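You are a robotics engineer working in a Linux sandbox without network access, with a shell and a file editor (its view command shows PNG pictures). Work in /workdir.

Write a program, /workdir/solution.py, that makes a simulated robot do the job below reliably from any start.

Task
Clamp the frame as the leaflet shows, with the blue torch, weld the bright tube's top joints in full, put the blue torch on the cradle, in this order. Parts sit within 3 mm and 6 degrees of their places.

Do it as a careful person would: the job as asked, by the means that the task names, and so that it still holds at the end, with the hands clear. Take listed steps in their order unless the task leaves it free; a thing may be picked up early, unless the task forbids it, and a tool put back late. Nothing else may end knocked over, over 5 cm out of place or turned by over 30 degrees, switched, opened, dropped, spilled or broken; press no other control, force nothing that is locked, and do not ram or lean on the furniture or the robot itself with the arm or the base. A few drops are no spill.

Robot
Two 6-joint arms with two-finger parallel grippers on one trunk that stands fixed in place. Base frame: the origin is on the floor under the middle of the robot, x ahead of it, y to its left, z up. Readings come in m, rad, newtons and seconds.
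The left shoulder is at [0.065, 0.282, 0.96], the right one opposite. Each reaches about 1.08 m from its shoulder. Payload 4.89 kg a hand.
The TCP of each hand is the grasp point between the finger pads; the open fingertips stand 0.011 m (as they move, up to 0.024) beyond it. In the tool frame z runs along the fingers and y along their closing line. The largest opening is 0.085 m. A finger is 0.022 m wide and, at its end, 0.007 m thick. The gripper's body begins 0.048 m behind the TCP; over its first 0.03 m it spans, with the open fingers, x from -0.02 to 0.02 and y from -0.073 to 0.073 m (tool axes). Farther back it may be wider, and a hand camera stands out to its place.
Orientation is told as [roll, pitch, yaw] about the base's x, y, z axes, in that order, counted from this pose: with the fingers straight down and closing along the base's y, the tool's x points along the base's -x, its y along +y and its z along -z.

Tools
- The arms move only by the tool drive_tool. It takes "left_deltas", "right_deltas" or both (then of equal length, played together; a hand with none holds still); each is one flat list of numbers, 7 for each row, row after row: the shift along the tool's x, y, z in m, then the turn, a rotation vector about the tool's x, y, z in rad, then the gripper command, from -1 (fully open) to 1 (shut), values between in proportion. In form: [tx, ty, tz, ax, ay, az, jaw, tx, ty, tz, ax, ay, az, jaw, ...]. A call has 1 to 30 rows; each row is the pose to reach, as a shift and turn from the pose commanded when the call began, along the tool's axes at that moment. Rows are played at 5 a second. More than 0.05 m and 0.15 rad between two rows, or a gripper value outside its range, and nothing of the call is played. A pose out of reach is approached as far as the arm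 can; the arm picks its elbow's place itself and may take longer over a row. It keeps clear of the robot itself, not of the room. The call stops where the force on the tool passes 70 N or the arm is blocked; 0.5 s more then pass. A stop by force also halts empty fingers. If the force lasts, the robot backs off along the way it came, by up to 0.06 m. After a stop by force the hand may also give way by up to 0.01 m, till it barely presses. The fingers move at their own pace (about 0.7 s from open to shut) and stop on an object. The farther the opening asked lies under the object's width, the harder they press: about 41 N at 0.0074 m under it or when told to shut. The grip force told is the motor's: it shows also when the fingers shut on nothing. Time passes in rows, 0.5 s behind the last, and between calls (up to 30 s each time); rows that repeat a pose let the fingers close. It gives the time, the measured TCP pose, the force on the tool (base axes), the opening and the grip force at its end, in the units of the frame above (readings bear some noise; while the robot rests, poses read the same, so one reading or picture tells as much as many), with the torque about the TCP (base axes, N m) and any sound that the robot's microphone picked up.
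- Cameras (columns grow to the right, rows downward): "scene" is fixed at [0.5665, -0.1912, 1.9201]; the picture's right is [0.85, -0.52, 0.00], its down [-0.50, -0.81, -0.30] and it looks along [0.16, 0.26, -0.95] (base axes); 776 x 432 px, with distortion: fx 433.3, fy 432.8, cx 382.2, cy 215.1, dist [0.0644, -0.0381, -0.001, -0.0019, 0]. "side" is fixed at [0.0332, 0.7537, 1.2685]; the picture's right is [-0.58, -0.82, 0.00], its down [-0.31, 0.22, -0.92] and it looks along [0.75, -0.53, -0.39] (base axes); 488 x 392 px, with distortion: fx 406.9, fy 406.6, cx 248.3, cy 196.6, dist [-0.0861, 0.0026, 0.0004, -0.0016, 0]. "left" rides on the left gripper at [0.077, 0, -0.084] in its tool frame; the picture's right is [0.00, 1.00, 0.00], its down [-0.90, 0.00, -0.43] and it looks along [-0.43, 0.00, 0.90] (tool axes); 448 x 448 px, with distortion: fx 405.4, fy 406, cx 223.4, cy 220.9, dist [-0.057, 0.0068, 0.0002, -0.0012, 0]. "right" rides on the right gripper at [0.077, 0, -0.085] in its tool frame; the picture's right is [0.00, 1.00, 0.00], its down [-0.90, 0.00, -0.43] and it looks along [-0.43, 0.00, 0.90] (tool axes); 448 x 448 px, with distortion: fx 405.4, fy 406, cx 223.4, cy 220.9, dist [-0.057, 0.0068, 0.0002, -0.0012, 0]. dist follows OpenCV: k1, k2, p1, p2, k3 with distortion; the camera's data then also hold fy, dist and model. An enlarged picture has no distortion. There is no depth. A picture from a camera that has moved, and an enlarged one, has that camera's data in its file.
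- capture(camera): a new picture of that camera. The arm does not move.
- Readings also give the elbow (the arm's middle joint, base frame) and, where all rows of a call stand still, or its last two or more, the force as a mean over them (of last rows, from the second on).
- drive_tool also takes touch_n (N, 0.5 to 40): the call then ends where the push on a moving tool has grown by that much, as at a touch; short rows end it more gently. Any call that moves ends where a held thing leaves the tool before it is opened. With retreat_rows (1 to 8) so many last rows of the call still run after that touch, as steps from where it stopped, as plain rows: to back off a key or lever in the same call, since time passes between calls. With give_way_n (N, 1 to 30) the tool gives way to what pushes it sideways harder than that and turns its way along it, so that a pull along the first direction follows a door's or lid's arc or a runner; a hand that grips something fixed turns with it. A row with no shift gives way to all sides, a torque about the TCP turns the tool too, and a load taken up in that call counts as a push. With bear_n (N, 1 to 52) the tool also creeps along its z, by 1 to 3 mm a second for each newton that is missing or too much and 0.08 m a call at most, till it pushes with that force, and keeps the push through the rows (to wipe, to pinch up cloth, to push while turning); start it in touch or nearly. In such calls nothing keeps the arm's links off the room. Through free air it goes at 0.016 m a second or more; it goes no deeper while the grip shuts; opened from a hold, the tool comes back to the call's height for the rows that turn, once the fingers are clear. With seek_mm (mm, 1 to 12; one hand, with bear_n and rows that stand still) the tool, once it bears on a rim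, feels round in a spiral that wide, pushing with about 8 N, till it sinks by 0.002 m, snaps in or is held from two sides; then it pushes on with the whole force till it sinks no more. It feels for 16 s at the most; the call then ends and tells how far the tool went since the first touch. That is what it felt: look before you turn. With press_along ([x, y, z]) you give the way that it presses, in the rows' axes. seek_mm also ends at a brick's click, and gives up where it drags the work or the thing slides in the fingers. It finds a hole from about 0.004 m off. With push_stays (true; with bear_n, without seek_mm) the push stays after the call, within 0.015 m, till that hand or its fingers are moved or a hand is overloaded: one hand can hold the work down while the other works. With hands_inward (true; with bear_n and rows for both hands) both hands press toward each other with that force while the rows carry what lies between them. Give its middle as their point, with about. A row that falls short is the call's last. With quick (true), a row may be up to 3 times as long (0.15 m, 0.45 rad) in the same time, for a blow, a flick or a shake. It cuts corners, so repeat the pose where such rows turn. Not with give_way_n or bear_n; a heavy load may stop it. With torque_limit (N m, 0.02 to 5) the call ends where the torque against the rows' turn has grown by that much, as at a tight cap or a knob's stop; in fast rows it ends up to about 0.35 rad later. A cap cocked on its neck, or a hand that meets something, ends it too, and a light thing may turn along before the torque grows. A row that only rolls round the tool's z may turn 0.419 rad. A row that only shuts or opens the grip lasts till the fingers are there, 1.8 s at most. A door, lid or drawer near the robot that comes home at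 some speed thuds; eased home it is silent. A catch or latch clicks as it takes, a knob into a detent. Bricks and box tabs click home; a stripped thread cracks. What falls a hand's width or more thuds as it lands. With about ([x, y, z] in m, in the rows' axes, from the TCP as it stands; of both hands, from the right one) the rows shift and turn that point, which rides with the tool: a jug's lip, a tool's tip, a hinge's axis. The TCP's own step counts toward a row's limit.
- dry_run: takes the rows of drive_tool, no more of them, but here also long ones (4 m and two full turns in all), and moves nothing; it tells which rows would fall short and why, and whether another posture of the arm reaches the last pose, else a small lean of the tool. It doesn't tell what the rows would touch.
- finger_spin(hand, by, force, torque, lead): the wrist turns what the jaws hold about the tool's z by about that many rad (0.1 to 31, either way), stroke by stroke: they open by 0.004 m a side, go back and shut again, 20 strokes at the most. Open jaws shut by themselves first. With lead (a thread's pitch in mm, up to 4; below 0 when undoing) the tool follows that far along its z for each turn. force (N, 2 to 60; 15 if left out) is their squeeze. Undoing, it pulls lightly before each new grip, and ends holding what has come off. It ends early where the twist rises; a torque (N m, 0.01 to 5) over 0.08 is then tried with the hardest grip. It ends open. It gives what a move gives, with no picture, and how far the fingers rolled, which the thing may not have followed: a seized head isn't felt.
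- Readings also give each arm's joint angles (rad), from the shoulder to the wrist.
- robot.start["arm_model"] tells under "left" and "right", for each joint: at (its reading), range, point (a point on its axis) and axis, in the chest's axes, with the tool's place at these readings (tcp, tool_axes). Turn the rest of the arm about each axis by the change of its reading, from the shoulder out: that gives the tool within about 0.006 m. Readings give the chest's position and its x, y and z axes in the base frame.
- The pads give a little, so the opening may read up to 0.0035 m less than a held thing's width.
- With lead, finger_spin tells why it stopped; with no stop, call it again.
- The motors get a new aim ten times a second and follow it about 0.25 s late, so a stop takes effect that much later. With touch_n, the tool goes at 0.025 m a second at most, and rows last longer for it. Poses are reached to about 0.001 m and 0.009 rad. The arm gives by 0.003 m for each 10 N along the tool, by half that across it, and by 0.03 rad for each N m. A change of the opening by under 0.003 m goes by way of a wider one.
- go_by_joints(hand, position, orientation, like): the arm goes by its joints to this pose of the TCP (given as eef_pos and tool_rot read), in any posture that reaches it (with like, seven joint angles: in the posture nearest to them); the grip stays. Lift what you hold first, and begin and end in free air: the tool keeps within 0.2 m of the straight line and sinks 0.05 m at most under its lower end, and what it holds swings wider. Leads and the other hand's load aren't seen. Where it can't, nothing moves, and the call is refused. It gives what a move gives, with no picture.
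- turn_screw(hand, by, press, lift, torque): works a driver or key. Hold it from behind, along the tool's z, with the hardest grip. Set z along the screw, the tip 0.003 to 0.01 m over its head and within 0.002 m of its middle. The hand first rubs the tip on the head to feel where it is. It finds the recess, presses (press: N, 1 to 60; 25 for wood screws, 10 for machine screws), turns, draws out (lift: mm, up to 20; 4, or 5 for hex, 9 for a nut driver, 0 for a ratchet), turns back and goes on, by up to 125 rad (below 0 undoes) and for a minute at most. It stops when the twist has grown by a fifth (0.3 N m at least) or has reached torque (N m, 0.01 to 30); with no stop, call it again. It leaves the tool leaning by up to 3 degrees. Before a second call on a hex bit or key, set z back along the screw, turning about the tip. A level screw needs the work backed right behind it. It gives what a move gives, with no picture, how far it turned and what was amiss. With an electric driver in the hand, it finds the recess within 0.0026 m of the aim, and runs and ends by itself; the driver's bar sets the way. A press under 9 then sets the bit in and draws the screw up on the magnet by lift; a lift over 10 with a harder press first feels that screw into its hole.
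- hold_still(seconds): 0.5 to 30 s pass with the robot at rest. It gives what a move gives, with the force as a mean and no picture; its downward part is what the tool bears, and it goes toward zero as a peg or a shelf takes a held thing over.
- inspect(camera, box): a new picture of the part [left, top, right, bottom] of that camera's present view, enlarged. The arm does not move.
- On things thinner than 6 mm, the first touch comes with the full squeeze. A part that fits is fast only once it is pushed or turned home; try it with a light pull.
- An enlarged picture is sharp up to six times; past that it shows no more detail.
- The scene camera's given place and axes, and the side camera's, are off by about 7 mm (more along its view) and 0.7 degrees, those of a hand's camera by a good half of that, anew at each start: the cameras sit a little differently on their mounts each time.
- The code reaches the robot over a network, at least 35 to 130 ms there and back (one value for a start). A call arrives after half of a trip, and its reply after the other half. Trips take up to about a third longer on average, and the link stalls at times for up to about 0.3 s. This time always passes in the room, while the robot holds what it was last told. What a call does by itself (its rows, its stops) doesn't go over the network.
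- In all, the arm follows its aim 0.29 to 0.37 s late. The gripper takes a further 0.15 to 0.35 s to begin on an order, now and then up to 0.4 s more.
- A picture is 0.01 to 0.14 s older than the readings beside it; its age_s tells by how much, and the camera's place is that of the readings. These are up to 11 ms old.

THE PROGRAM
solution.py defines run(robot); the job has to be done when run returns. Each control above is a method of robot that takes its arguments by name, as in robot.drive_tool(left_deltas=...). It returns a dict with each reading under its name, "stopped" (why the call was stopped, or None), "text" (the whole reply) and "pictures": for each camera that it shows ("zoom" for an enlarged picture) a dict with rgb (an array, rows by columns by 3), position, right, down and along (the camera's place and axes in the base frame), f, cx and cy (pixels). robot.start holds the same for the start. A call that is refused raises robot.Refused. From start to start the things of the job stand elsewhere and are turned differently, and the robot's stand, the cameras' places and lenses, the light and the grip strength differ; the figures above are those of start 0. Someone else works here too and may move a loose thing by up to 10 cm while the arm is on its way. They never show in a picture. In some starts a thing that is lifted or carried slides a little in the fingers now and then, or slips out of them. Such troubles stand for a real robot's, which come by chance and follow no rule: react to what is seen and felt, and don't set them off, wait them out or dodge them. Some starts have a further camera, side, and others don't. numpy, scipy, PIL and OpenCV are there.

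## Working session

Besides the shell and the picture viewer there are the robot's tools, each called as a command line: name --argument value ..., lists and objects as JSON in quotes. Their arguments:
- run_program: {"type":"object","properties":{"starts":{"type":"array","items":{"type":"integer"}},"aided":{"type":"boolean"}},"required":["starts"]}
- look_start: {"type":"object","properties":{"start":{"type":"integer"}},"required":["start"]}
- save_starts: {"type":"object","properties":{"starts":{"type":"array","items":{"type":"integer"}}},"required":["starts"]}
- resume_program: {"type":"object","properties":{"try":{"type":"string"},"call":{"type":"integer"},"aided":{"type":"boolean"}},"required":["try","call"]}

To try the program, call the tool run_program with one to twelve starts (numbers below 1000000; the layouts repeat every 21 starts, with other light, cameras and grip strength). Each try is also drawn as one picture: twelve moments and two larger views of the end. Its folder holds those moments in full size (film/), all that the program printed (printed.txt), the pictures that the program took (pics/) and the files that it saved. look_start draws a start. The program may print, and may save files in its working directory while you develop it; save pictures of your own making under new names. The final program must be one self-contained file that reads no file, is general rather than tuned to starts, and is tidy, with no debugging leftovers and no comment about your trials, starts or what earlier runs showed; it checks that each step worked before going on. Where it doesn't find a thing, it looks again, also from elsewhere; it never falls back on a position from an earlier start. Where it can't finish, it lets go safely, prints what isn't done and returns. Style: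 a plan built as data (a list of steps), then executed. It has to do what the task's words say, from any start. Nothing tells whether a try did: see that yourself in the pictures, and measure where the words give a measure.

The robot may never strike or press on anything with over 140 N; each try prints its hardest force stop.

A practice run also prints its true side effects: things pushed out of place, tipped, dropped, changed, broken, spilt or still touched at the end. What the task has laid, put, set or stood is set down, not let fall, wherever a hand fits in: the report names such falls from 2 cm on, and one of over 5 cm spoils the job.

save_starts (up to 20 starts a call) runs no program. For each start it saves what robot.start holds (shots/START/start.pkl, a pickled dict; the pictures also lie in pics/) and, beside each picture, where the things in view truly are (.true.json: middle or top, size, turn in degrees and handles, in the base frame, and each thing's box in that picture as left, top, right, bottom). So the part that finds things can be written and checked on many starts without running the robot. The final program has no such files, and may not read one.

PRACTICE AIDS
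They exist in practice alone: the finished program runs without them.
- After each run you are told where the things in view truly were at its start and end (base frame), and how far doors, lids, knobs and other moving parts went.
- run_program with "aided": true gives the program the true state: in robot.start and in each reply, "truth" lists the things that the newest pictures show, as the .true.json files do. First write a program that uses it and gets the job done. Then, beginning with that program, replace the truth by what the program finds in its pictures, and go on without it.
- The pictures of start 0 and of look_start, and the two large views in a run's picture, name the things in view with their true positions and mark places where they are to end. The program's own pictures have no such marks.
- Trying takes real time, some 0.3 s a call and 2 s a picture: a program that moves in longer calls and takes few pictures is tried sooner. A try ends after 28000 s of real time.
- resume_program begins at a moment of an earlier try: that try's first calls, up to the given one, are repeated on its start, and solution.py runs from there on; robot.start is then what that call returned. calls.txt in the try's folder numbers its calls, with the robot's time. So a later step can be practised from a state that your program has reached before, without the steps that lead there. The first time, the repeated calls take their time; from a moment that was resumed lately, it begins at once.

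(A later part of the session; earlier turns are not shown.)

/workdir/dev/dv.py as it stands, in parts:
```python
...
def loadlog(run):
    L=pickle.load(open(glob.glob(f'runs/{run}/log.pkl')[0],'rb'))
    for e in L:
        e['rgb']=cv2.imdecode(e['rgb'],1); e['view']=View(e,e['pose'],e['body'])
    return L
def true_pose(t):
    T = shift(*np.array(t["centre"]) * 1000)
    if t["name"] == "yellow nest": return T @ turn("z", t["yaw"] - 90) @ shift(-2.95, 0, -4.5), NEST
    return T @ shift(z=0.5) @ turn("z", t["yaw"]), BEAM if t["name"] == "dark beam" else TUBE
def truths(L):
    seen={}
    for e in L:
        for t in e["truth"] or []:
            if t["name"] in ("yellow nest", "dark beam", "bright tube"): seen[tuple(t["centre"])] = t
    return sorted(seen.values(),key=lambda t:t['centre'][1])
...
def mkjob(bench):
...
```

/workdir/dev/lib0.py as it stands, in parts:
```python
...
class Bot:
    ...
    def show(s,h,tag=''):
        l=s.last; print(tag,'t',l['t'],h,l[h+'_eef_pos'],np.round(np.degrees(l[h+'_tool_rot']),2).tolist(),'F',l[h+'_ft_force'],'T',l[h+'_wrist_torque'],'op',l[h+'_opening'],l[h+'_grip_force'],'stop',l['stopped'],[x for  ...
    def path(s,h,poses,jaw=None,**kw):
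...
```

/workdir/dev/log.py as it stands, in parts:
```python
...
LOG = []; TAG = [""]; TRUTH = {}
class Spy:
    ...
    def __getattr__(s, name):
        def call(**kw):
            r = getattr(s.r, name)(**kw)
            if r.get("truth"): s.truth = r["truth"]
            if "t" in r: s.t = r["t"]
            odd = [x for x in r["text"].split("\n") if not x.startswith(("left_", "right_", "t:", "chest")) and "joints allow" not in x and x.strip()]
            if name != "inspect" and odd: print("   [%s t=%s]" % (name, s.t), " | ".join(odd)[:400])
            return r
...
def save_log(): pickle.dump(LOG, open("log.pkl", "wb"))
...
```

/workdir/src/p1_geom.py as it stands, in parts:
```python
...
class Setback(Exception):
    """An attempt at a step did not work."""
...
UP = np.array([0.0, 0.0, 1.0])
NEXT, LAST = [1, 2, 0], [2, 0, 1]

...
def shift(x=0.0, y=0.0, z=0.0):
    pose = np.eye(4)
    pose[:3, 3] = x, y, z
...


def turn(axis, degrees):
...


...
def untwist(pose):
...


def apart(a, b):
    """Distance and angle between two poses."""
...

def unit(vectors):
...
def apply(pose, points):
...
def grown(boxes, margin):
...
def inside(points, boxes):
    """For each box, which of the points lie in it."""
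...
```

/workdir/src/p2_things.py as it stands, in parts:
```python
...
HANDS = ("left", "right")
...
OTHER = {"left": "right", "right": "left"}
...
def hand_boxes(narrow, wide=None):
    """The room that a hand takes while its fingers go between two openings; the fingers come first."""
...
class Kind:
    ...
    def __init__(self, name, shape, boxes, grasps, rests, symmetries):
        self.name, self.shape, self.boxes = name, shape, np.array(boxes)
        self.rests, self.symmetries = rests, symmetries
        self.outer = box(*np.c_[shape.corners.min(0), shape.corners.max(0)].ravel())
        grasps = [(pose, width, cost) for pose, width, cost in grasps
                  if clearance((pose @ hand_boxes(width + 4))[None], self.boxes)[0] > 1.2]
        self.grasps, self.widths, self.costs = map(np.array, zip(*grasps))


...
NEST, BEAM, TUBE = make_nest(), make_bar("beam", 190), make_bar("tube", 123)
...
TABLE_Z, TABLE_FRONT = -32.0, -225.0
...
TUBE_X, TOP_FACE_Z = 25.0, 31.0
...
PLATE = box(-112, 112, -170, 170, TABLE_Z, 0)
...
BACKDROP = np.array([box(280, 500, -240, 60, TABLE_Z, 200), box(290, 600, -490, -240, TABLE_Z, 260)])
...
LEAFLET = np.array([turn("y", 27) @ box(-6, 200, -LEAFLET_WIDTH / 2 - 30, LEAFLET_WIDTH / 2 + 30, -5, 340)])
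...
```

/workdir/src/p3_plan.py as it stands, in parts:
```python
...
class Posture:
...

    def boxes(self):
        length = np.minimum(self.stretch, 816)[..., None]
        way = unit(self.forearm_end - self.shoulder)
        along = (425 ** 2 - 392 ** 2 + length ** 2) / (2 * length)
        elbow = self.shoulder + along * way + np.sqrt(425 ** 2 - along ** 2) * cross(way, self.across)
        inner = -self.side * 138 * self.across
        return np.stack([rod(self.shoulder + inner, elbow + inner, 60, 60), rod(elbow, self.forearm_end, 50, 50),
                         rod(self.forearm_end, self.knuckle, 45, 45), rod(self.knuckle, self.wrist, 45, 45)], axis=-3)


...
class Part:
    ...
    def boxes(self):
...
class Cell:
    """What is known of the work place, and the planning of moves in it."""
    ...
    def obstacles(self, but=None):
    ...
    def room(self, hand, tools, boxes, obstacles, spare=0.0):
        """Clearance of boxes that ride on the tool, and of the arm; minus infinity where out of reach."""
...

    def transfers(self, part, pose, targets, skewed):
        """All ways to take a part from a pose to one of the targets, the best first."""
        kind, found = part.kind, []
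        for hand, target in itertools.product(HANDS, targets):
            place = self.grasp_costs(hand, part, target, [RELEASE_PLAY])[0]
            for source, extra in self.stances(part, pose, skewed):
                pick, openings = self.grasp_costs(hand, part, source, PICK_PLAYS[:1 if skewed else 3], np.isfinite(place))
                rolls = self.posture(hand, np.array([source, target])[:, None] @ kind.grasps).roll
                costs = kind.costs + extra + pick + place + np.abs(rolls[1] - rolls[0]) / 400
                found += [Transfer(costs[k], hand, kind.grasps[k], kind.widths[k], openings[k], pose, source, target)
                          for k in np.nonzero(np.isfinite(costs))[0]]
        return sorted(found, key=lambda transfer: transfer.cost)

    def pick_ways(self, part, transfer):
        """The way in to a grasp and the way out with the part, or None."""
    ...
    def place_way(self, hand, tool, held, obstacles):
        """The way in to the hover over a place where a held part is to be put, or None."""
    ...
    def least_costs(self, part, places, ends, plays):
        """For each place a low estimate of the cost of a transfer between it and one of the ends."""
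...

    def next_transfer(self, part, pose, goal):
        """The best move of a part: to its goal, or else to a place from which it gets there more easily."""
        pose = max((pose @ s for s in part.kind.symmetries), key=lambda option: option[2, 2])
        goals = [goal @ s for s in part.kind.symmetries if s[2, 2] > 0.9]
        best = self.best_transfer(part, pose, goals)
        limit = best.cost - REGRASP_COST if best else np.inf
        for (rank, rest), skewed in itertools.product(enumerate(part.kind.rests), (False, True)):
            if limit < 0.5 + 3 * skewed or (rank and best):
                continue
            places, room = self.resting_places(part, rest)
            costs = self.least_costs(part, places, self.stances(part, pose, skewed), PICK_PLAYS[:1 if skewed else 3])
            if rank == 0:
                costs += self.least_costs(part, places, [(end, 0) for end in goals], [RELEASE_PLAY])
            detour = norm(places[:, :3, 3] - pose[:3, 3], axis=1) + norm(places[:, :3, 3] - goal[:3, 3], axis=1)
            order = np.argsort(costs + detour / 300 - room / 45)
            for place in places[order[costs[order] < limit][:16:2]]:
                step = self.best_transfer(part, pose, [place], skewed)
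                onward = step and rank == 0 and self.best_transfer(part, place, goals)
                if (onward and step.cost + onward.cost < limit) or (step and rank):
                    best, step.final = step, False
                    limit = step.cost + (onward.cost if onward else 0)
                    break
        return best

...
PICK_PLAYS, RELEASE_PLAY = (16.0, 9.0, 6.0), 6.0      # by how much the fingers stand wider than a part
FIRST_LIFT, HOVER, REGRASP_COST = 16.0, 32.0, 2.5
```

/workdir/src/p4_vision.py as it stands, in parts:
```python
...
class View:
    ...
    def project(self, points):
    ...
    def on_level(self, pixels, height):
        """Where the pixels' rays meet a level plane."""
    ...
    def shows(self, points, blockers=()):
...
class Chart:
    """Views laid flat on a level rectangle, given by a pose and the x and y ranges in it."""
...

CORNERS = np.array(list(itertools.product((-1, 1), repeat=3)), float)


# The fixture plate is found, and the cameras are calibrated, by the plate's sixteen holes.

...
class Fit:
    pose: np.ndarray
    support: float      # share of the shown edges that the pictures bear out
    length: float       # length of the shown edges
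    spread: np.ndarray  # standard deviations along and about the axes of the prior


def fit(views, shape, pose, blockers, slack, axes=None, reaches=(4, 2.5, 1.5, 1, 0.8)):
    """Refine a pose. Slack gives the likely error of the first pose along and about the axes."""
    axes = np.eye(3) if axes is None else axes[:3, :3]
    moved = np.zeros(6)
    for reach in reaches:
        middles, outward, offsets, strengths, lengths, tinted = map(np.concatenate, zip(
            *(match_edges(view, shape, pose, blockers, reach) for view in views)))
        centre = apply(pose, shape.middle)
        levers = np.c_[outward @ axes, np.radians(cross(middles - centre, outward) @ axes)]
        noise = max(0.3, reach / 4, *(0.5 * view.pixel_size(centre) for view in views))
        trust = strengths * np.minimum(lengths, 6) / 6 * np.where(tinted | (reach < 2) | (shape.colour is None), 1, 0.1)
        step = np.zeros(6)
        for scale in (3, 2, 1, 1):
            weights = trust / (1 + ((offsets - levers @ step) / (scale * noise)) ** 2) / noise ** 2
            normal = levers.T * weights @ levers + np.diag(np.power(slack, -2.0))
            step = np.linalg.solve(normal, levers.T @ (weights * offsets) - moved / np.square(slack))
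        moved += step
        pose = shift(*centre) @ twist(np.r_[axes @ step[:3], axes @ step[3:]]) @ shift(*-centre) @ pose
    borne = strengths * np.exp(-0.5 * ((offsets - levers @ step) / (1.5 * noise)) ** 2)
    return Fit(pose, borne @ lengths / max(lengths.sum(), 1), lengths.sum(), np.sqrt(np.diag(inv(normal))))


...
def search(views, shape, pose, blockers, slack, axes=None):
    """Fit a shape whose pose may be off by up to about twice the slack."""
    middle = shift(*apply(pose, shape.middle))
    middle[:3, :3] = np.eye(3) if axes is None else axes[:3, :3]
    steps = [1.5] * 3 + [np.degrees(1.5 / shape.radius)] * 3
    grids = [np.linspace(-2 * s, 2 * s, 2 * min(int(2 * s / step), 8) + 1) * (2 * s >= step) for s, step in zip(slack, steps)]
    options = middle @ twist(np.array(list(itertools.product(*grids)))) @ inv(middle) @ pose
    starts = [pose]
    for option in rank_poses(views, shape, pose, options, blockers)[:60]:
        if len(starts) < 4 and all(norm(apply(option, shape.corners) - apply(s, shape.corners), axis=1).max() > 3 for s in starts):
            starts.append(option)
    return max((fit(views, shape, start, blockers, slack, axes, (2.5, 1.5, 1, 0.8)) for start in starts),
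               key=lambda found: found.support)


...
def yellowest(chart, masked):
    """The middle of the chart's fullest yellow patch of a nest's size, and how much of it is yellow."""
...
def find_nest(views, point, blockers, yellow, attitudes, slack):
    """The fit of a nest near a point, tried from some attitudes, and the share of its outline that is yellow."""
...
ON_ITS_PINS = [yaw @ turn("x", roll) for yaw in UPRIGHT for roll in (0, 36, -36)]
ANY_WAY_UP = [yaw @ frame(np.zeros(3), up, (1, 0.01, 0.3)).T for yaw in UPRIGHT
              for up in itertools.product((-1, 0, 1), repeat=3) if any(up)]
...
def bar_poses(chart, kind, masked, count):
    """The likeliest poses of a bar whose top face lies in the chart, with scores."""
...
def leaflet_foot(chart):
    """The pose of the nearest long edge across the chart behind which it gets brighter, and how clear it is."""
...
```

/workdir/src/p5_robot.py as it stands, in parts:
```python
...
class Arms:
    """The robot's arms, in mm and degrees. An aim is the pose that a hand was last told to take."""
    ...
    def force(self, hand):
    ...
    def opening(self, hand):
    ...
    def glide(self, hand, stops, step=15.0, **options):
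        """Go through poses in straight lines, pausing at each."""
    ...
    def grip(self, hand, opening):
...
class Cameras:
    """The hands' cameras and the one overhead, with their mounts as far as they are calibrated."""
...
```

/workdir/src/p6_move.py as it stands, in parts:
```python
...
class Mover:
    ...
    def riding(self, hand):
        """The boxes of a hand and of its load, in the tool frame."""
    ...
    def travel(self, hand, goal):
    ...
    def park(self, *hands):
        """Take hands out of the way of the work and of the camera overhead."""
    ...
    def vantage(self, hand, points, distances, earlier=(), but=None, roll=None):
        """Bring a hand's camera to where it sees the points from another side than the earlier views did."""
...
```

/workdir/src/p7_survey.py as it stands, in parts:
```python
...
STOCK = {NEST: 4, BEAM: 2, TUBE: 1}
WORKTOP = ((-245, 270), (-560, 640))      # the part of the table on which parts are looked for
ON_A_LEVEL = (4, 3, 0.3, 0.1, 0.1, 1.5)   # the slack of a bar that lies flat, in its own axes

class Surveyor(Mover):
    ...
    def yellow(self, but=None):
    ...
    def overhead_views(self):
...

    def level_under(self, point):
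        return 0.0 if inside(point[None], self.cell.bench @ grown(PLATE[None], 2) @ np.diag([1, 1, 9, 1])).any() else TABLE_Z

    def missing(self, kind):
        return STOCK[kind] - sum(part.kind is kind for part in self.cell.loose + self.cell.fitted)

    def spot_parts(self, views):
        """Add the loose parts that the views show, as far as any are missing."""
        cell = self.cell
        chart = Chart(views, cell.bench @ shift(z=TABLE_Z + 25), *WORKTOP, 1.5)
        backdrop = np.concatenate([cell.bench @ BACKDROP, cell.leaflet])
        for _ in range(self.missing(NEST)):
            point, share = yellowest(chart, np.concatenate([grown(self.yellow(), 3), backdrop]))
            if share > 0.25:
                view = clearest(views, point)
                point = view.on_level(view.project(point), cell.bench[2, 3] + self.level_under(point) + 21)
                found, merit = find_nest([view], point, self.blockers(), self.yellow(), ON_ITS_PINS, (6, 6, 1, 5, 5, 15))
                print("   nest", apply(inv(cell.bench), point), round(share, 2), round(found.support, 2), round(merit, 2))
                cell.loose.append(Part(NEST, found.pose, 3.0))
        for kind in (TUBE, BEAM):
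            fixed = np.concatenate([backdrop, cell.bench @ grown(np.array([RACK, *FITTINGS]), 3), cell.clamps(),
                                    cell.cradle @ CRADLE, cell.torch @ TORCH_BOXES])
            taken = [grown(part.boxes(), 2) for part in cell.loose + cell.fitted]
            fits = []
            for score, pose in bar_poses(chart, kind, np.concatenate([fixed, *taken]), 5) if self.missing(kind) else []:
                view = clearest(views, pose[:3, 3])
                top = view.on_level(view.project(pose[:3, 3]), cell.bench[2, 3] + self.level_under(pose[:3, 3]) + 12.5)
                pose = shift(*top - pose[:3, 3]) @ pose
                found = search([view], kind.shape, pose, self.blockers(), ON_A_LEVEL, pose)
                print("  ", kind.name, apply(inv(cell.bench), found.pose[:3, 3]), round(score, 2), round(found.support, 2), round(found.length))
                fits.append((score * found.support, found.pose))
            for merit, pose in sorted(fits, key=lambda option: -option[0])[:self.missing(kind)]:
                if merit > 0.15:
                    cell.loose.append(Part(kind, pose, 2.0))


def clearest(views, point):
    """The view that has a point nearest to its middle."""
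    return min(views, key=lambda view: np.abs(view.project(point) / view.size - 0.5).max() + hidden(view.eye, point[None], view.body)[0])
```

View /workdir/m1.png

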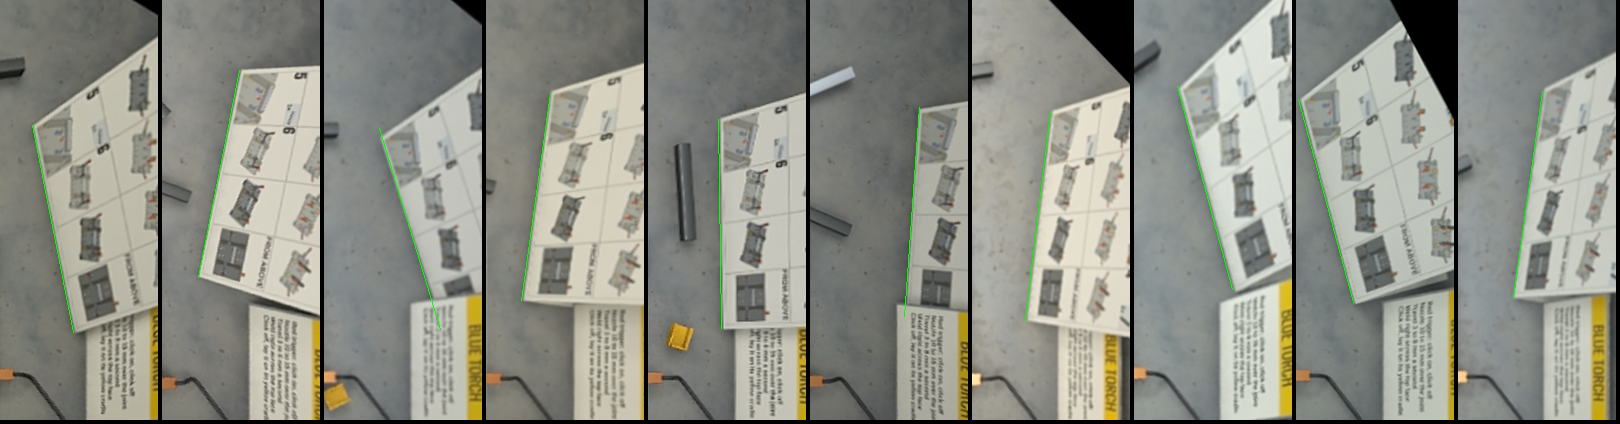

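```bash
cd /workdir; python3 - <<'EOF'
p='src/p4_vision.py'; s=open(p).read()
s=s.replace('''    support: float      # share of the shown edges that the pictures bear out
''','''    support: float      # share of the shown edges that the pictures bear out, in the worst direction
''')
s=s.replace('''    return Fit(pose, borne @ lengths / max(lengths.sum(), 1), lengths.sum(), np.sqrt(np.diag(inv(normal))))
''','''    telling = lengths[:, None] * (outward @ pose[:3, :3]) ** 2
    shares = (borne @ telling + 15 * borne @ lengths / max(lengths.sum(), 1)) / (telling.sum(0) + 15)
    return Fit(pose, shares.min(), lengths.sum(), np.sqrt(np.diag(inv(normal))))
''')
s=s.replace('''    grids = [np.linspace(-2 * s, 2 * s, 2 * min(int(2 * s / step), 8) + 1) * (2 * s >= step) for s, step in zip(slack, steps)]
''','''    grids = [np.linspace(-2 * s, 2 * s, 2 * min(int(2 * s / step), 8) + 1) if s > step else [0] for s, step in zip(slack, steps)]
''')
open(p,'w').write(s)

p='src/p7_survey.py'; s=open(p).read()
a=s.index('    def spot_parts('); b=s.index('def clearest(')
s=s[:a]+'''    def survey(self):
        """Bring the list of loose parts up to date."""
        cell, views = self.cell, self.overhead_views()
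        cell.loose = [part for part in cell.loose if self.unmoved(part, [clearest(views, part.centre)])]
        chart = Chart(views, cell.bench @ shift(z=TABLE_Z + 25), *WORKTOP, 1.5)
        for kind in (NEST, TUBE, BEAM):
            while self.missing(kind):
                part = self.spot_nest(views, chart) if kind is NEST else self.spot_bar(views, chart, kind)
                if part is None:
                    break
                cell.loose.append(part)

    def unmoved(self, part, views):
        found = fit(views, part.kind.shape, part.pose, self.blockers(part), (1, 1, 0.5, 1, 1, 1), reaches=(1.5, 1, 0.8))
        print("   unmoved", part.kind.name, round(found.support, 2), round(found.length), untwist(inv(part.pose) @ found.pose))
        return found.support > 0.5 and apart(found.pose, part.pose)[0] < 1.5 + part.doubt

    def on_ground(self, views, point, height):
        """The clearest view of a charted point, and where its ray is at a height over the table or the plate."""
        view = clearest(views, point)
        over_plate = inside(point[None], self.cell.bench @ grown(PLATE[None], 2) @ np.diag([1, 1, 9, 1])).any()
        return view, view.on_level(view.project(point), self.cell.bench[2, 3] + height + (0 if over_plate else TABLE_Z))

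    def spot_nest(self, views, chart):
        point, share = yellowest(chart, np.concatenate([grown(self.yellow(), 3), self.cell.bench @ BACKDROP, self.cell.leaflet]))
        if share < 0.25:
            return None
        view, point = self.on_ground(views, point, 21)
        found, merit = find_nest([view], point, self.blockers(), self.yellow(), ON_ITS_PINS, (6, 6, 1, 2, 2, 15))
        print("   nest", apply(inv(self.cell.bench), point), round(share, 2), round(found.support, 2), round(merit, 2))
        return Part(NEST, found.pose, 3.0)

    def spot_bar(self, views, chart, kind):
        best = (0.15, None)
        for score, pose in bar_poses(chart, kind, grown(self.cell.obstacles()[2:], 2), 4):
            if score > best[0]:
                view, centre = self.on_ground(views, pose[:3, 3], 12.5)
                pose[:3, 3] = centre
                found = search([view], kind.shape, pose, self.blockers(), ON_A_LEVEL, pose)
                print("  ", kind.name, apply(inv(self.cell.bench), found.pose[:3, 3]), round(score, 2), round(found.support, 2), round(found.length))
                best = max(best, (score * found.support, Part(kind, found.pose, 2.0)), key=lambda option: option[0])
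        return best[1]

    def close_views(self, part, hand):
        """Two views of a part from different sides."""
        views, points = [], part.corners()
        for hand in (hand, OTHER[hand]):
            for _ in range(2):
                if len(views) < 2 and self.vantage(hand, points, part.kind.ranges, views, part):
                    views.append(self.view(hand, points, 45))
        if not views:
            raise Setback(f"no camera gets to see the {part.kind.name}")
        return views

    def examine(self, part):
        """Measure a loose part, and those next to it, from close by."""
        hand = "left" if part.centre[1] > 0 else "right"
        self.park(OTHER[hand])
        views, blockers = self.close_views(part, hand), self.blockers(part)
        found = None
        for found in self.guesses(part, views, blockers):
            print("   examine", part.kind.name, round(found.support, 2), round(found.length), untwist(inv(part.pose) @ found.pose), apply(inv(self.cell.bench), found.pose[:3, 3]))
            if found.support > 0.55:
                break
        else:
            self.cell.loose.remove(part)
            raise Setback(f"the {part.kind.name} is not where it was seen")
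        part.pose, part.doubt = found.pose, 0.5
        for other in self.cell.loose:
            if other.doubt > 1 and all(view.shows(other.corners()).mean() > 0.7 for view in views):
                found = fit(views, other.kind.shape, other.pose, self.blockers(other), (2, 2, 2, 3, 3, 3))
                if found.support > 0.6:
                    other.pose, other.doubt = found.pose, 1.0

    def guesses(self, part, views, blockers):
        """Fits of a part, with ever fewer assumptions on how it lies."""
        if part.kind is NEST:
            for attitudes in (ON_ITS_PINS, ANY_WAY_UP):
                yield find_nest(views, part.centre, blockers, self.yellow(part), attitudes, (6, 6, 9, 15, 15, 15))[0]
        else:
            yield search(views, part.kind.shape, part.pose, blockers, ON_A_LEVEL, part.pose)


'''+s[b:]
s=s.replace('''    def level_under(self, point):
        return 0.0 if inside(point[None], self.cell.bench @ grown(PLATE[None], 2) @ np.diag([1, 1, 9, 1])).any() else TABLE_Z

''','')
s=s.replace("ON_A_LEVEL = (4, 3, 0.3, 0.1, 0.1, 1.5)","ON_A_LEVEL = (4, 3, 0.1, 0.05, 0.05, 1.5)")
open(p,'w').write(s)

p='src/p3_plan.py'; s=open(p).read()
s=s.replace('''    def boxes(self):
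        return self.pose @ grown(self.kind.boxes, self.doubt)
''','''    def boxes(self):
        return self.pose @ grown(self.kind.boxes, self.doubt)

    def corners(self):
        return apply(self.pose @ grown(self.kind.outer, -2), CORNERS)
''')
open(p,'w').write(s)
p='src/p4_vision.py'; s=open(p).read()
s=s.replace('''CORNERS = np.array(list(itertools.product((-1, 1), repeat=3)), float)


''','')
open(p,'w').write(s)
p='src/p1_geom.py'; s=open(p).read()
s=s.replace("NEXT, LAST =","CORNERS = np.array(list(itertools.product((-1.0, 1.0), repeat=3)))\nNEXT, LAST =")
open(p,'w').write(s)
p='src/p2_things.py'; s=open(p).read()
s=s.replace('''        grasps = [(pose, width, cost) for pose, width, cost in grasps
''','''        self.ranges = 170 + 1.2 * shape.radius + np.array([0, 50, 120])     # good distances for a camera
        grasps = [(pose, width, cost) for pose, width, cost in grasps
''')
open(p,'w').write(s)
EOF
cat > src/p8_fit.py <<'EOF'


# ------------------------------------------------------------------------------- loading the fixture

IN_THE_PADS = (4, 0.5, 4, 0.7, 6, 0.7)      # the slack of a held part, in the tool's axes


class Fitter(Surveyor):
    """Takes the loose parts and seats them."""

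    def seat(self, kind, place):
        """Bring a part to its place, by way of the table where no one grasp does it."""
        cell, goal = self.cell, self.cell.bench @ place
        for _ in range(5):
            self.survey()
            parts = sorted((part for part in cell.loose if part.kind is kind), key=lambda part: cell.effort(part, goal))
            if not parts:
                raise Setback(f"no loose {kind.name} is in sight")
            for part in parts:
                self.examine(part)
                if self.accept(part, goal):
                    return
                transfer = cell.next_transfer(part, part.pose, goal)
                if transfer:
                    break
            else:
                self.push_free(parts, goal)
                continue
            print("  transfer", transfer.hand, "final" if transfer.final else "stage", round(transfer.cost, 1), transfer.width, transfer.opening, untwist(transfer.grasp))
            self.pick(part, transfer)
            part = self.put(transfer.hand, transfer.target, transfer.final)
            if transfer.final and self.check(part, goal):
                return
        raise Setback(f"the {kind.name} does not get to its place")

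    def accept(self, part, goal):
        """Count a part as fitted if it sits in its place."""
        if not any(np.all(np.less(apart(part.pose @ symmetry, goal), (2.2, 4))) for symmetry in part.kind.symmetries):
            return False
        self.cell.loose.remove(part)
        self.cell.fitted.append(Part(part.kind, goal))
        return True

    def check(self, part, goal):
        views = [self.view(hand, part.corners(), 20) for hand in HANDS if norm(self.arms.aims[hand][:3, 3] - part.centre) < 450]
        found = fit(views, part.kind.shape, part.pose, self.blockers(part), (2, 2, 2, 3, 3, 3))
        print("  check", round(found.support, 2), round(found.length), untwist(inv(part.pose) @ found.pose))
        part.pose = found.pose
        return found.support > 0.45 and self.accept(part, goal)

    def push_free(self, parts, goal):
        for part in parts:
            shove = self.cell.shove(part, goal)
            if shove:
                hand, way_in, end = shove
                self.park(OTHER[hand])
                self.approach(hand, 0, way_in, part)
                self.cell.loose.remove(part)
                blocked = self.arms.glide(hand, [end], 5, touch_n=20)
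                self.arms.glide(hand, [shift(*6 * unit(way_in[-1][:3, 3] - end[:3, 3])) @ self.arms.aims[hand]])
                self.cell.loose.append(Part(part.kind, shift(*(end - way_in[-1])[:3, 3]) @ part.pose, 3.0))
                if blocked:
                    raise Setback(f"the {part.kind.name} does not slide")
                return
        raise Setback(f"no hand can take a {parts[0].kind.name}")

    def approach(self, hand, opening, way_in, part):
        """Go gently to a part, after a last look that it is still there."""
        self.arms.grip(hand, opening)
        self.travel(hand, way_in[0])
        view = self.view(hand, part.corners(), 15)
        if view.shows(part.corners(), self.blockers(part)).mean() > 0.3 and not self.unmoved(part, [view]):
            self.cell.loose.remove(part)
            raise Setback(f"the {part.kind.name} has moved")
        if self.arms.glide(hand, way_in[1:], 5, touch_n=8):
            raise Setback("the hand met something on its way in")

    def pick(self, part, transfer):
        hand, arms = transfer.hand, self.arms
        way_in, way_out = self.cell.pick_ways(part, transfer)
        self.park(OTHER[hand])
        self.approach(hand, transfer.opening, [*way_in, transfer.source @ transfer.grasp], part)
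        arms.grip(hand, 0)
        print("  grip", arms.opening(hand), arms.force(hand), arms.readings[hand + "_wrist_torque"], untwist(inv(transfer.source @ transfer.grasp) @ arms.tool(hand)))
        self.cell.loose.remove(part)
        if not -3.5 < arms.opening(hand) - transfer.width < 2:
            arms.grip(hand, transfer.opening)
            arms.glide(hand, way_in[::-1])
            raise Setback(f"the fingers did not close well on the {part.kind.name}")
        self.loads[hand] = Part(part.kind, inv(transfer.grasp))
        if arms.glide(hand, way_out[:1], 4, touch_n=25):
            raise Setback(f"the {part.kind.name} does not come up")
        arms.glide(hand, way_out[1:])

    def measure_load(self, hand, helped):
        """See how a part sits in the fingers, with the other hand's camera too if it is to be helped."""
        load = self.loads[hand]
        for _ in range(2):
            held = Part(load.kind, self.arms.tool(hand) @ load.pose)
            views = [self.view(hand, held.corners(), 15)]
            if helped and self.vantage(OTHER[hand], held.corners(), load.kind.ranges, views):
                views.append(self.view(OTHER[hand], held.corners(), 35))
            tool = self.arms.tool(hand)
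            found = max((method(views, load.kind.shape, held.pose, self.blockers(), IN_THE_PADS, tool) for method in (fit, search)),
                        key=lambda found: found.support)
            print("  load", len(views), round(found.support, 2), round(found.length), untwist(inv(tool) @ found.pose @ inv(load.pose)), found.spread)
            if found.support > 0.5:
                load.pose = inv(tool) @ found.pose
                return
        raise Setback(f"the {load.kind.name} is not seen in the fingers")

    def hover(self, hand, target):
        tool = target @ inv(self.loads[hand].pose)
        way = self.cell.place_way(hand, tool, self.riding(hand), self.obstacles(hand))
        if way is None or self.cell.room(hand, [tool], hand_boxes(self.arms.opening(hand)), self.obstacles(hand), -3)[0] < -0.5:
            raise Setback(f"the {self.loads[hand].kind.name} cannot be put there as it is held")
        self.travel(hand, way[0])
        if way[1:]:
            self.arms.glide(hand, way[1:])

    def put(self, hand, target, precisely):
        """Set the load down at the target and let go of it."""
        arms, load = self.arms, self.loads[hand]
        self.hover(hand, target)
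        for _ in range(3):
            self.measure_load(hand, precisely)
            tool = target @ inv(load.pose)
            arms.glide(hand, [shift(z=HOVER) @ tool])
            if self.lower(hand, tool) < (1.5 if precisely else 5):
                return self.release(hand)
            arms.glide(hand, [shift(z=HOVER) @ tool])
        raise Setback(f"the {load.kind.name} does not go down into its place")

    def lower(self, hand, tool):
        """Go down till the load bears, and tell how far short of the tool pose that is."""
        arms = self.arms
        print("  above", untwist(arms.tool(hand) @ inv(shift(z=HOVER) @ tool))[3:], arms.tool(hand)[:3, 3] - tool[:3, 3], arms.force(hand))
        touched = arms.glide(hand, [shift(z=-5) @ tool], 3, touch_n=10)
        print("  lowered", touched, untwist(arms.tool(hand) @ inv(tool))[3:], arms.tool(hand)[:3, 3] - tool[:3, 3], arms.force(hand), arms.readings[hand + "_wrist_torque"])
        return arms.tool(hand)[2, 3] - tool[2, 3]

    def release(self, hand):
        arms, load = self.arms, self.loads[hand]
        part = Part(load.kind, arms.tool(hand) @ load.pose, 0.5)
        self.loads[hand] = None
        self.cell.loose.append(part)
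        arms.grip(hand, arms.opening(hand) + RELEASE_PLAY)
        arms.glide(hand, [shift(z=HOVER) @ arms.aims[hand]], 8)
        return part

    def recover(self):
        for hand in HANDS:
            if self.loads[hand] and self.arms.opening(hand) < 2:
                self.loads[hand] = None
                self.arms.grip(hand, 40)
            if self.loads[hand]:
                raise SystemError("still holding")
EOF
cat > src/p9_plan.py <<'EOF'


# -------------------------------------------------------------------------------------------- plan

PLAN = [
    ("find the fixture", Fitter.find_fixture),
    ("seat the far left nest", Fitter.seat, NEST, shift(75, 75)),
    ("seat the far right nest", Fitter.seat, NEST, shift(75, -75)),
    ("seat the near left nest", Fitter.seat, NEST, shift(-75, 75) @ turn("z", 180)),
    ("seat the near right nest", Fitter.seat, NEST, shift(-75, -75) @ turn("z", 180)),
    ("lay the right beam in its nests", Fitter.seat, BEAM, shift(0, -75, 18.5)),
    ("lay the left beam in its nests", Fitter.seat, BEAM, shift(0, 75, 18.5)),
    ("lay the bright tube in its saddles", Fitter.seat, TUBE, shift(TUBE_X, 0, 18.5) @ turn("z", 90)),
]
ATTEMPTS = 5


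def carry_out(job, title, action, *arguments):
    """Try a step till it works; tells whether it did."""
    for _ in range(ATTEMPTS):
        try:
            action(job, *arguments)
            return True
        except Setback as setback:
            print(f"{title}: {setback}")
            job.recover()
    return False


def run(robot):
    job = Fitter(robot)
    for number, step in enumerate(PLAN):
        if not carry_out(job, *step):
            print("Not done: " + "; ".join(title for title, *_ in PLAN[number:]))
            return
EOF
python3 - <<'EOF'
p='/workdir/src/p3_plan.py'; s=open(p).read()
s=s.replace('''    def next_transfer(self, part, pose, goal):''','''    def effort(self, part, goal):
        """A rough cost of taking a part to a goal, by which parts of a kind are ranked; one that lies on it comes first."""
        distance = norm(part.pose[:3, 3] - goal[:3, 3])
        goals = np.array([goal @ symmetry for symmetry in part.kind.symmetries])
        direct = self.least_costs(part, goals, [(part.pose @ s, 0) for s in part.kind.symmetries if (part.pose @ s)[2, 2] > 0.7], PICK_PLAYS)
        return 0 if distance < part.kind.shape.radius + 20 else min(direct.min(), 8) + distance / 200

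    def next_transfer(self, part, pose, goal):''')
open(p,'w').write(s)
EOF
cat > dev/main.py <<'EOF'


import base64, copy
STATES = {}
KINDS = {k.name: k for k in STOCK}
def snapshot(job):
    c = job.cell; P = lambda p: p and (p.kind.name, p.pose, p.doubt)
    return dict(shoulders=c.shoulders, bench=c.bench, leaflet=c.leaflet, levers=dict(c.levers), cradle=c.cradle, torch=c.torch, loose=[P(p) for p in c.loose], fitted=[P(p) for p in c.fitted],
                loads={h: P(p) for h, p in job.loads.items()}, aims=dict(job.arms.aims), asked=dict(job.arms.asked), mounts=dict(job.cameras.mounts),
                lenses={n: dict(f=l["f"], cx=l["cx"], cy=l["cy"], rgb=np.zeros(np.shape(l["rgb"])[:2] + (0,))) for n, l in job.cameras.lenses.items()},
                readings={k: v for k, v in job.arms.readings.items() if k not in ("pictures", "truth")}, extra={k: v for k, v in vars(job).items() if k not in ("arms", "cameras", "cell", "loads")})
def restore(cls, robot, S):
    job = cls.__new__(cls); P = lambda p: p and Part(KINDS[p[0]], p[1], p[2])
    job.arms = a = Arms.__new__(Arms); a.robot, a.readings, a.aims, a.asked = robot, S["readings"], S["aims"], S["asked"]
    job.cameras = k = Cameras.__new__(Cameras); k.robot, k.arms, k.lenses, k.mounts = robot, a, S["lenses"], S["mounts"]
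    job.cell = c = Cell(S["shoulders"]); c.bench, c.leaflet, c.levers, c.cradle, c.torch = (S[n] for n in ("bench", "leaflet", "levers", "cradle", "torch"))
    c.loose, c.fitted = [P(p) for p in S["loose"]], [P(p) for p in S["fitted"]]; job.loads = {h: P(p) for h, p in S["loads"].items()}
    vars(job).update(S["extra"]); return job
JOB = [c for c in list(globals().values()) if isinstance(c, type) and issubclass(c, Mover)][-1]
def run(robot):
    spy = Spy(robot); t0 = time.time(); first = 0
    if "RESUME" in globals():
        first, S = pickle.loads(base64.b64decode(RESUME)); job = restore(JOB, spy, S); spy.calls = S.get("calls", 0)
    else: job = JOB(spy)
    try:
        if "experiment" in globals(): experiment(job)
        else:
          for number, step in list(enumerate(PLAN))[first:globals().get("LAST_STEP")]:
            STATES[number] = dict(snapshot(job), calls=spy.calls); TAG[0] = step[0]
            print("== %d %s   call %d view %d t %.0f real %.0f" % (number, step[0], spy.calls, len(LOG), spy.t, time.time() - t0))
            if not carry_out(job, *step): print("NOT DONE"); break
          else: STATES[number + 1] = dict(snapshot(job), calls=spy.calls); print("== end   call %d t %.0f real %.0f" % (spy.calls, spy.t, time.time() - t0))
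    except Exception:
        traceback.print_exc()
    save_log(); pickle.dump(STATES, open("states.pkl", "wb"))
EOF
sed -i 's/s.t = 0$/s.t = 0; s.calls = 0/; s/            r = getattr(s.r, name)(\*\*kw)/            r = getattr(s.r, name)(**kw); s.calls += 1/' dev/log.py
sed -i 's/if name != "inspect" and odd:/if name != "inspect" and odd and not (len(odd) == 1 and "as much as was asked" in odd[0]):/' dev/log.py
cat > dev/t_sv.py <<'EOF'
exec(open('dev/dv.py').read())
ims=[]
for run in sys.argv[1:]:
    L=loadlog(run); E=[e for e in L if e['tag']=='survey'][:3]; V=[e['view'] for e in E]; j=mkjob(E[0]['bench']); c=j.cell
    W=L[0]['view']; W.pose=V[0].pose
    foot,cl=leaflet_foot(Chart([W],c.bench@shift(z=TABLE_Z),(125,440),(-200,640),2.0)); c.leaflet=foot@LEAFLET
    j.overhead_views=lambda:V
    t0=time.time(); print(run); j.survey(); print('time',round(time.time()-t0,1))
    for t in truths(L):
        P,k=true_pose(t); q=[p for p in c.loose if p.kind is k]
        p=min(q,key=lambda p:norm(p.pose[:3,3]-P[:3,3])) if q else None
        print('    ',k.name,t['tilt'],p and untwist(inv(P)@p.pose))
    t0=time.time(); j.survey(); print('time',round(time.time()-t0,1))
EOF
python3 dev/t_sv.py 009_start4 009_start0; ./build.sh dev/log.py dev/main.py; python3 -c "import solution"
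```

```text
009_start4
   nest [178.1 -36.5 -11. ] 0.83 0.79 1.11
   nest [-217.4 -116.2  -11. ] 0.81 0.79 1.11
   nest [-125.7 -341.8  -11. ] 0.8 0.88 1.11
   nest [-167.8  132.   -11. ] 0.77 0.76 0.96
   tube [-155.1  241.1  -19.5] 0.84 0.72 389
   beam [-14.1 191.3 -19.5] 0.82 0.68 443
   beam [193.  251.2 -19.5] 0.8 0.82 523
   beam [-14.1 191.3 -19.5] 0.82 0.68 443
time 15.7
     nest 0 [ 0.1 -1.  -0.9 -0.2 -0.5 -0. ]
     nest 36 [  0.3  -2.1   2.8 -35.9  -0.1  -0.4]
     nest 0 [-0.4  0.7 -1.   0.8  0.7  0.9]
     nest 0 [-1.7  0.2 -1.6 -0.   3.4  0.8]
     beam 0 [   0.3    0.7   -0.2    0.     0.  -179.9]
     tube 0 [   0.4    1.    -0.2    0.    -0.  -179.3]
     beam 0 [ 0.4  0.2 -0.2 -0.   0.  -0.4]
   unmoved nest 0.79 614 [-0.   0.  -0.1  0.1  0.1  0. ]
   unmoved nest 0.79 514 [ 0.   0.  -0.1  0.  -0.  -0. ]
   unmoved nest 0.88 653 [ 0.  -0.  -0.  -0.  -0.1  0. ]
   unmoved nest 0.75 614 [-0.1  0.   0.   0.1  0.5  0.1]
   unmoved tube 0.86 389 [ 0.  -0.  -0.1  2.6  0.2 -0.3]
   unmoved beam 0.84 523 [-0.1 -0.  -0.1 -2.7  0.6 -0.2]
   unmoved beam 0.7 443 [-0.  -0.1 -0.  -0.7  0.5  0.1]
time 0.5
009_start0
   nest [-174.1  274.4  -11. ] 0.83 0.85 1.05
   nest [-160.6  206.7  -11. ] 0.82 0.82 1.01
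   nest [-211.8   35.1  -11. ] 0.81 0.75 1.15
   nest [ -73.3 -277.9  -11. ] 0.75 0.75 0.91
   tube [-170.1  393.5  -19.5] 0.82 0.61 389
   beam [ 70.  482.8 -19.5] 0.86 0.87 523
   beam [-12.  352.6 -19.5] 0.74 0.83 476
   beam [-20.1 330.7 -19.5] 0.72 0.34 456
time 14.2
     nest 0 [-1.2  0.2 -1.4  1.4  1.2 -0.1]
     nest 36 [ 0.1  2.8  2.5 36.1 -0.1  0.2]
     nest 0 [-0.5 -1.  -1.3 -0.9 -0.3  0.5]
     nest 0 [-0.5 -0.7 -1.3 -0.5 -1.3  0.9]
     beam 0 [ 0.4 -0.6 -0.4 -0.   0.   0.1]
     tube 0 [ 0.5  2.1 -0.4  0.   0.  -1.8]
     beam 0 [ -0.1  -0.9  -0.4  -0.    0.  179.9]
   unmoved nest 0.85 614 [ 0.  -0.1 -0.1 -0.  -0.2  0. ]
   unmoved nest 0.81 614 [ 0.  -0.1 -0.1 -0.1 -0.   0. ]
   unmoved nest 0.75 614 [-0.  -0.1 -0.1  0.  -0.   0. ]
   unmoved nest 0.74 614 [-0.1  0.1 -0.1  0.4  0.2 -0.1]
   unmoved tube 0.61 389 [ 0.  -0.  -0.   0.   0.1 -0. ]
   unmoved beam 0.89 523 [-0.   0.  -0.1  1.8  0.2  0.1]
   unmoved beam 0.86 476 [-0.1 -0.1 -0.2 -2.2  0.3 -0.1]
time 0.6
```

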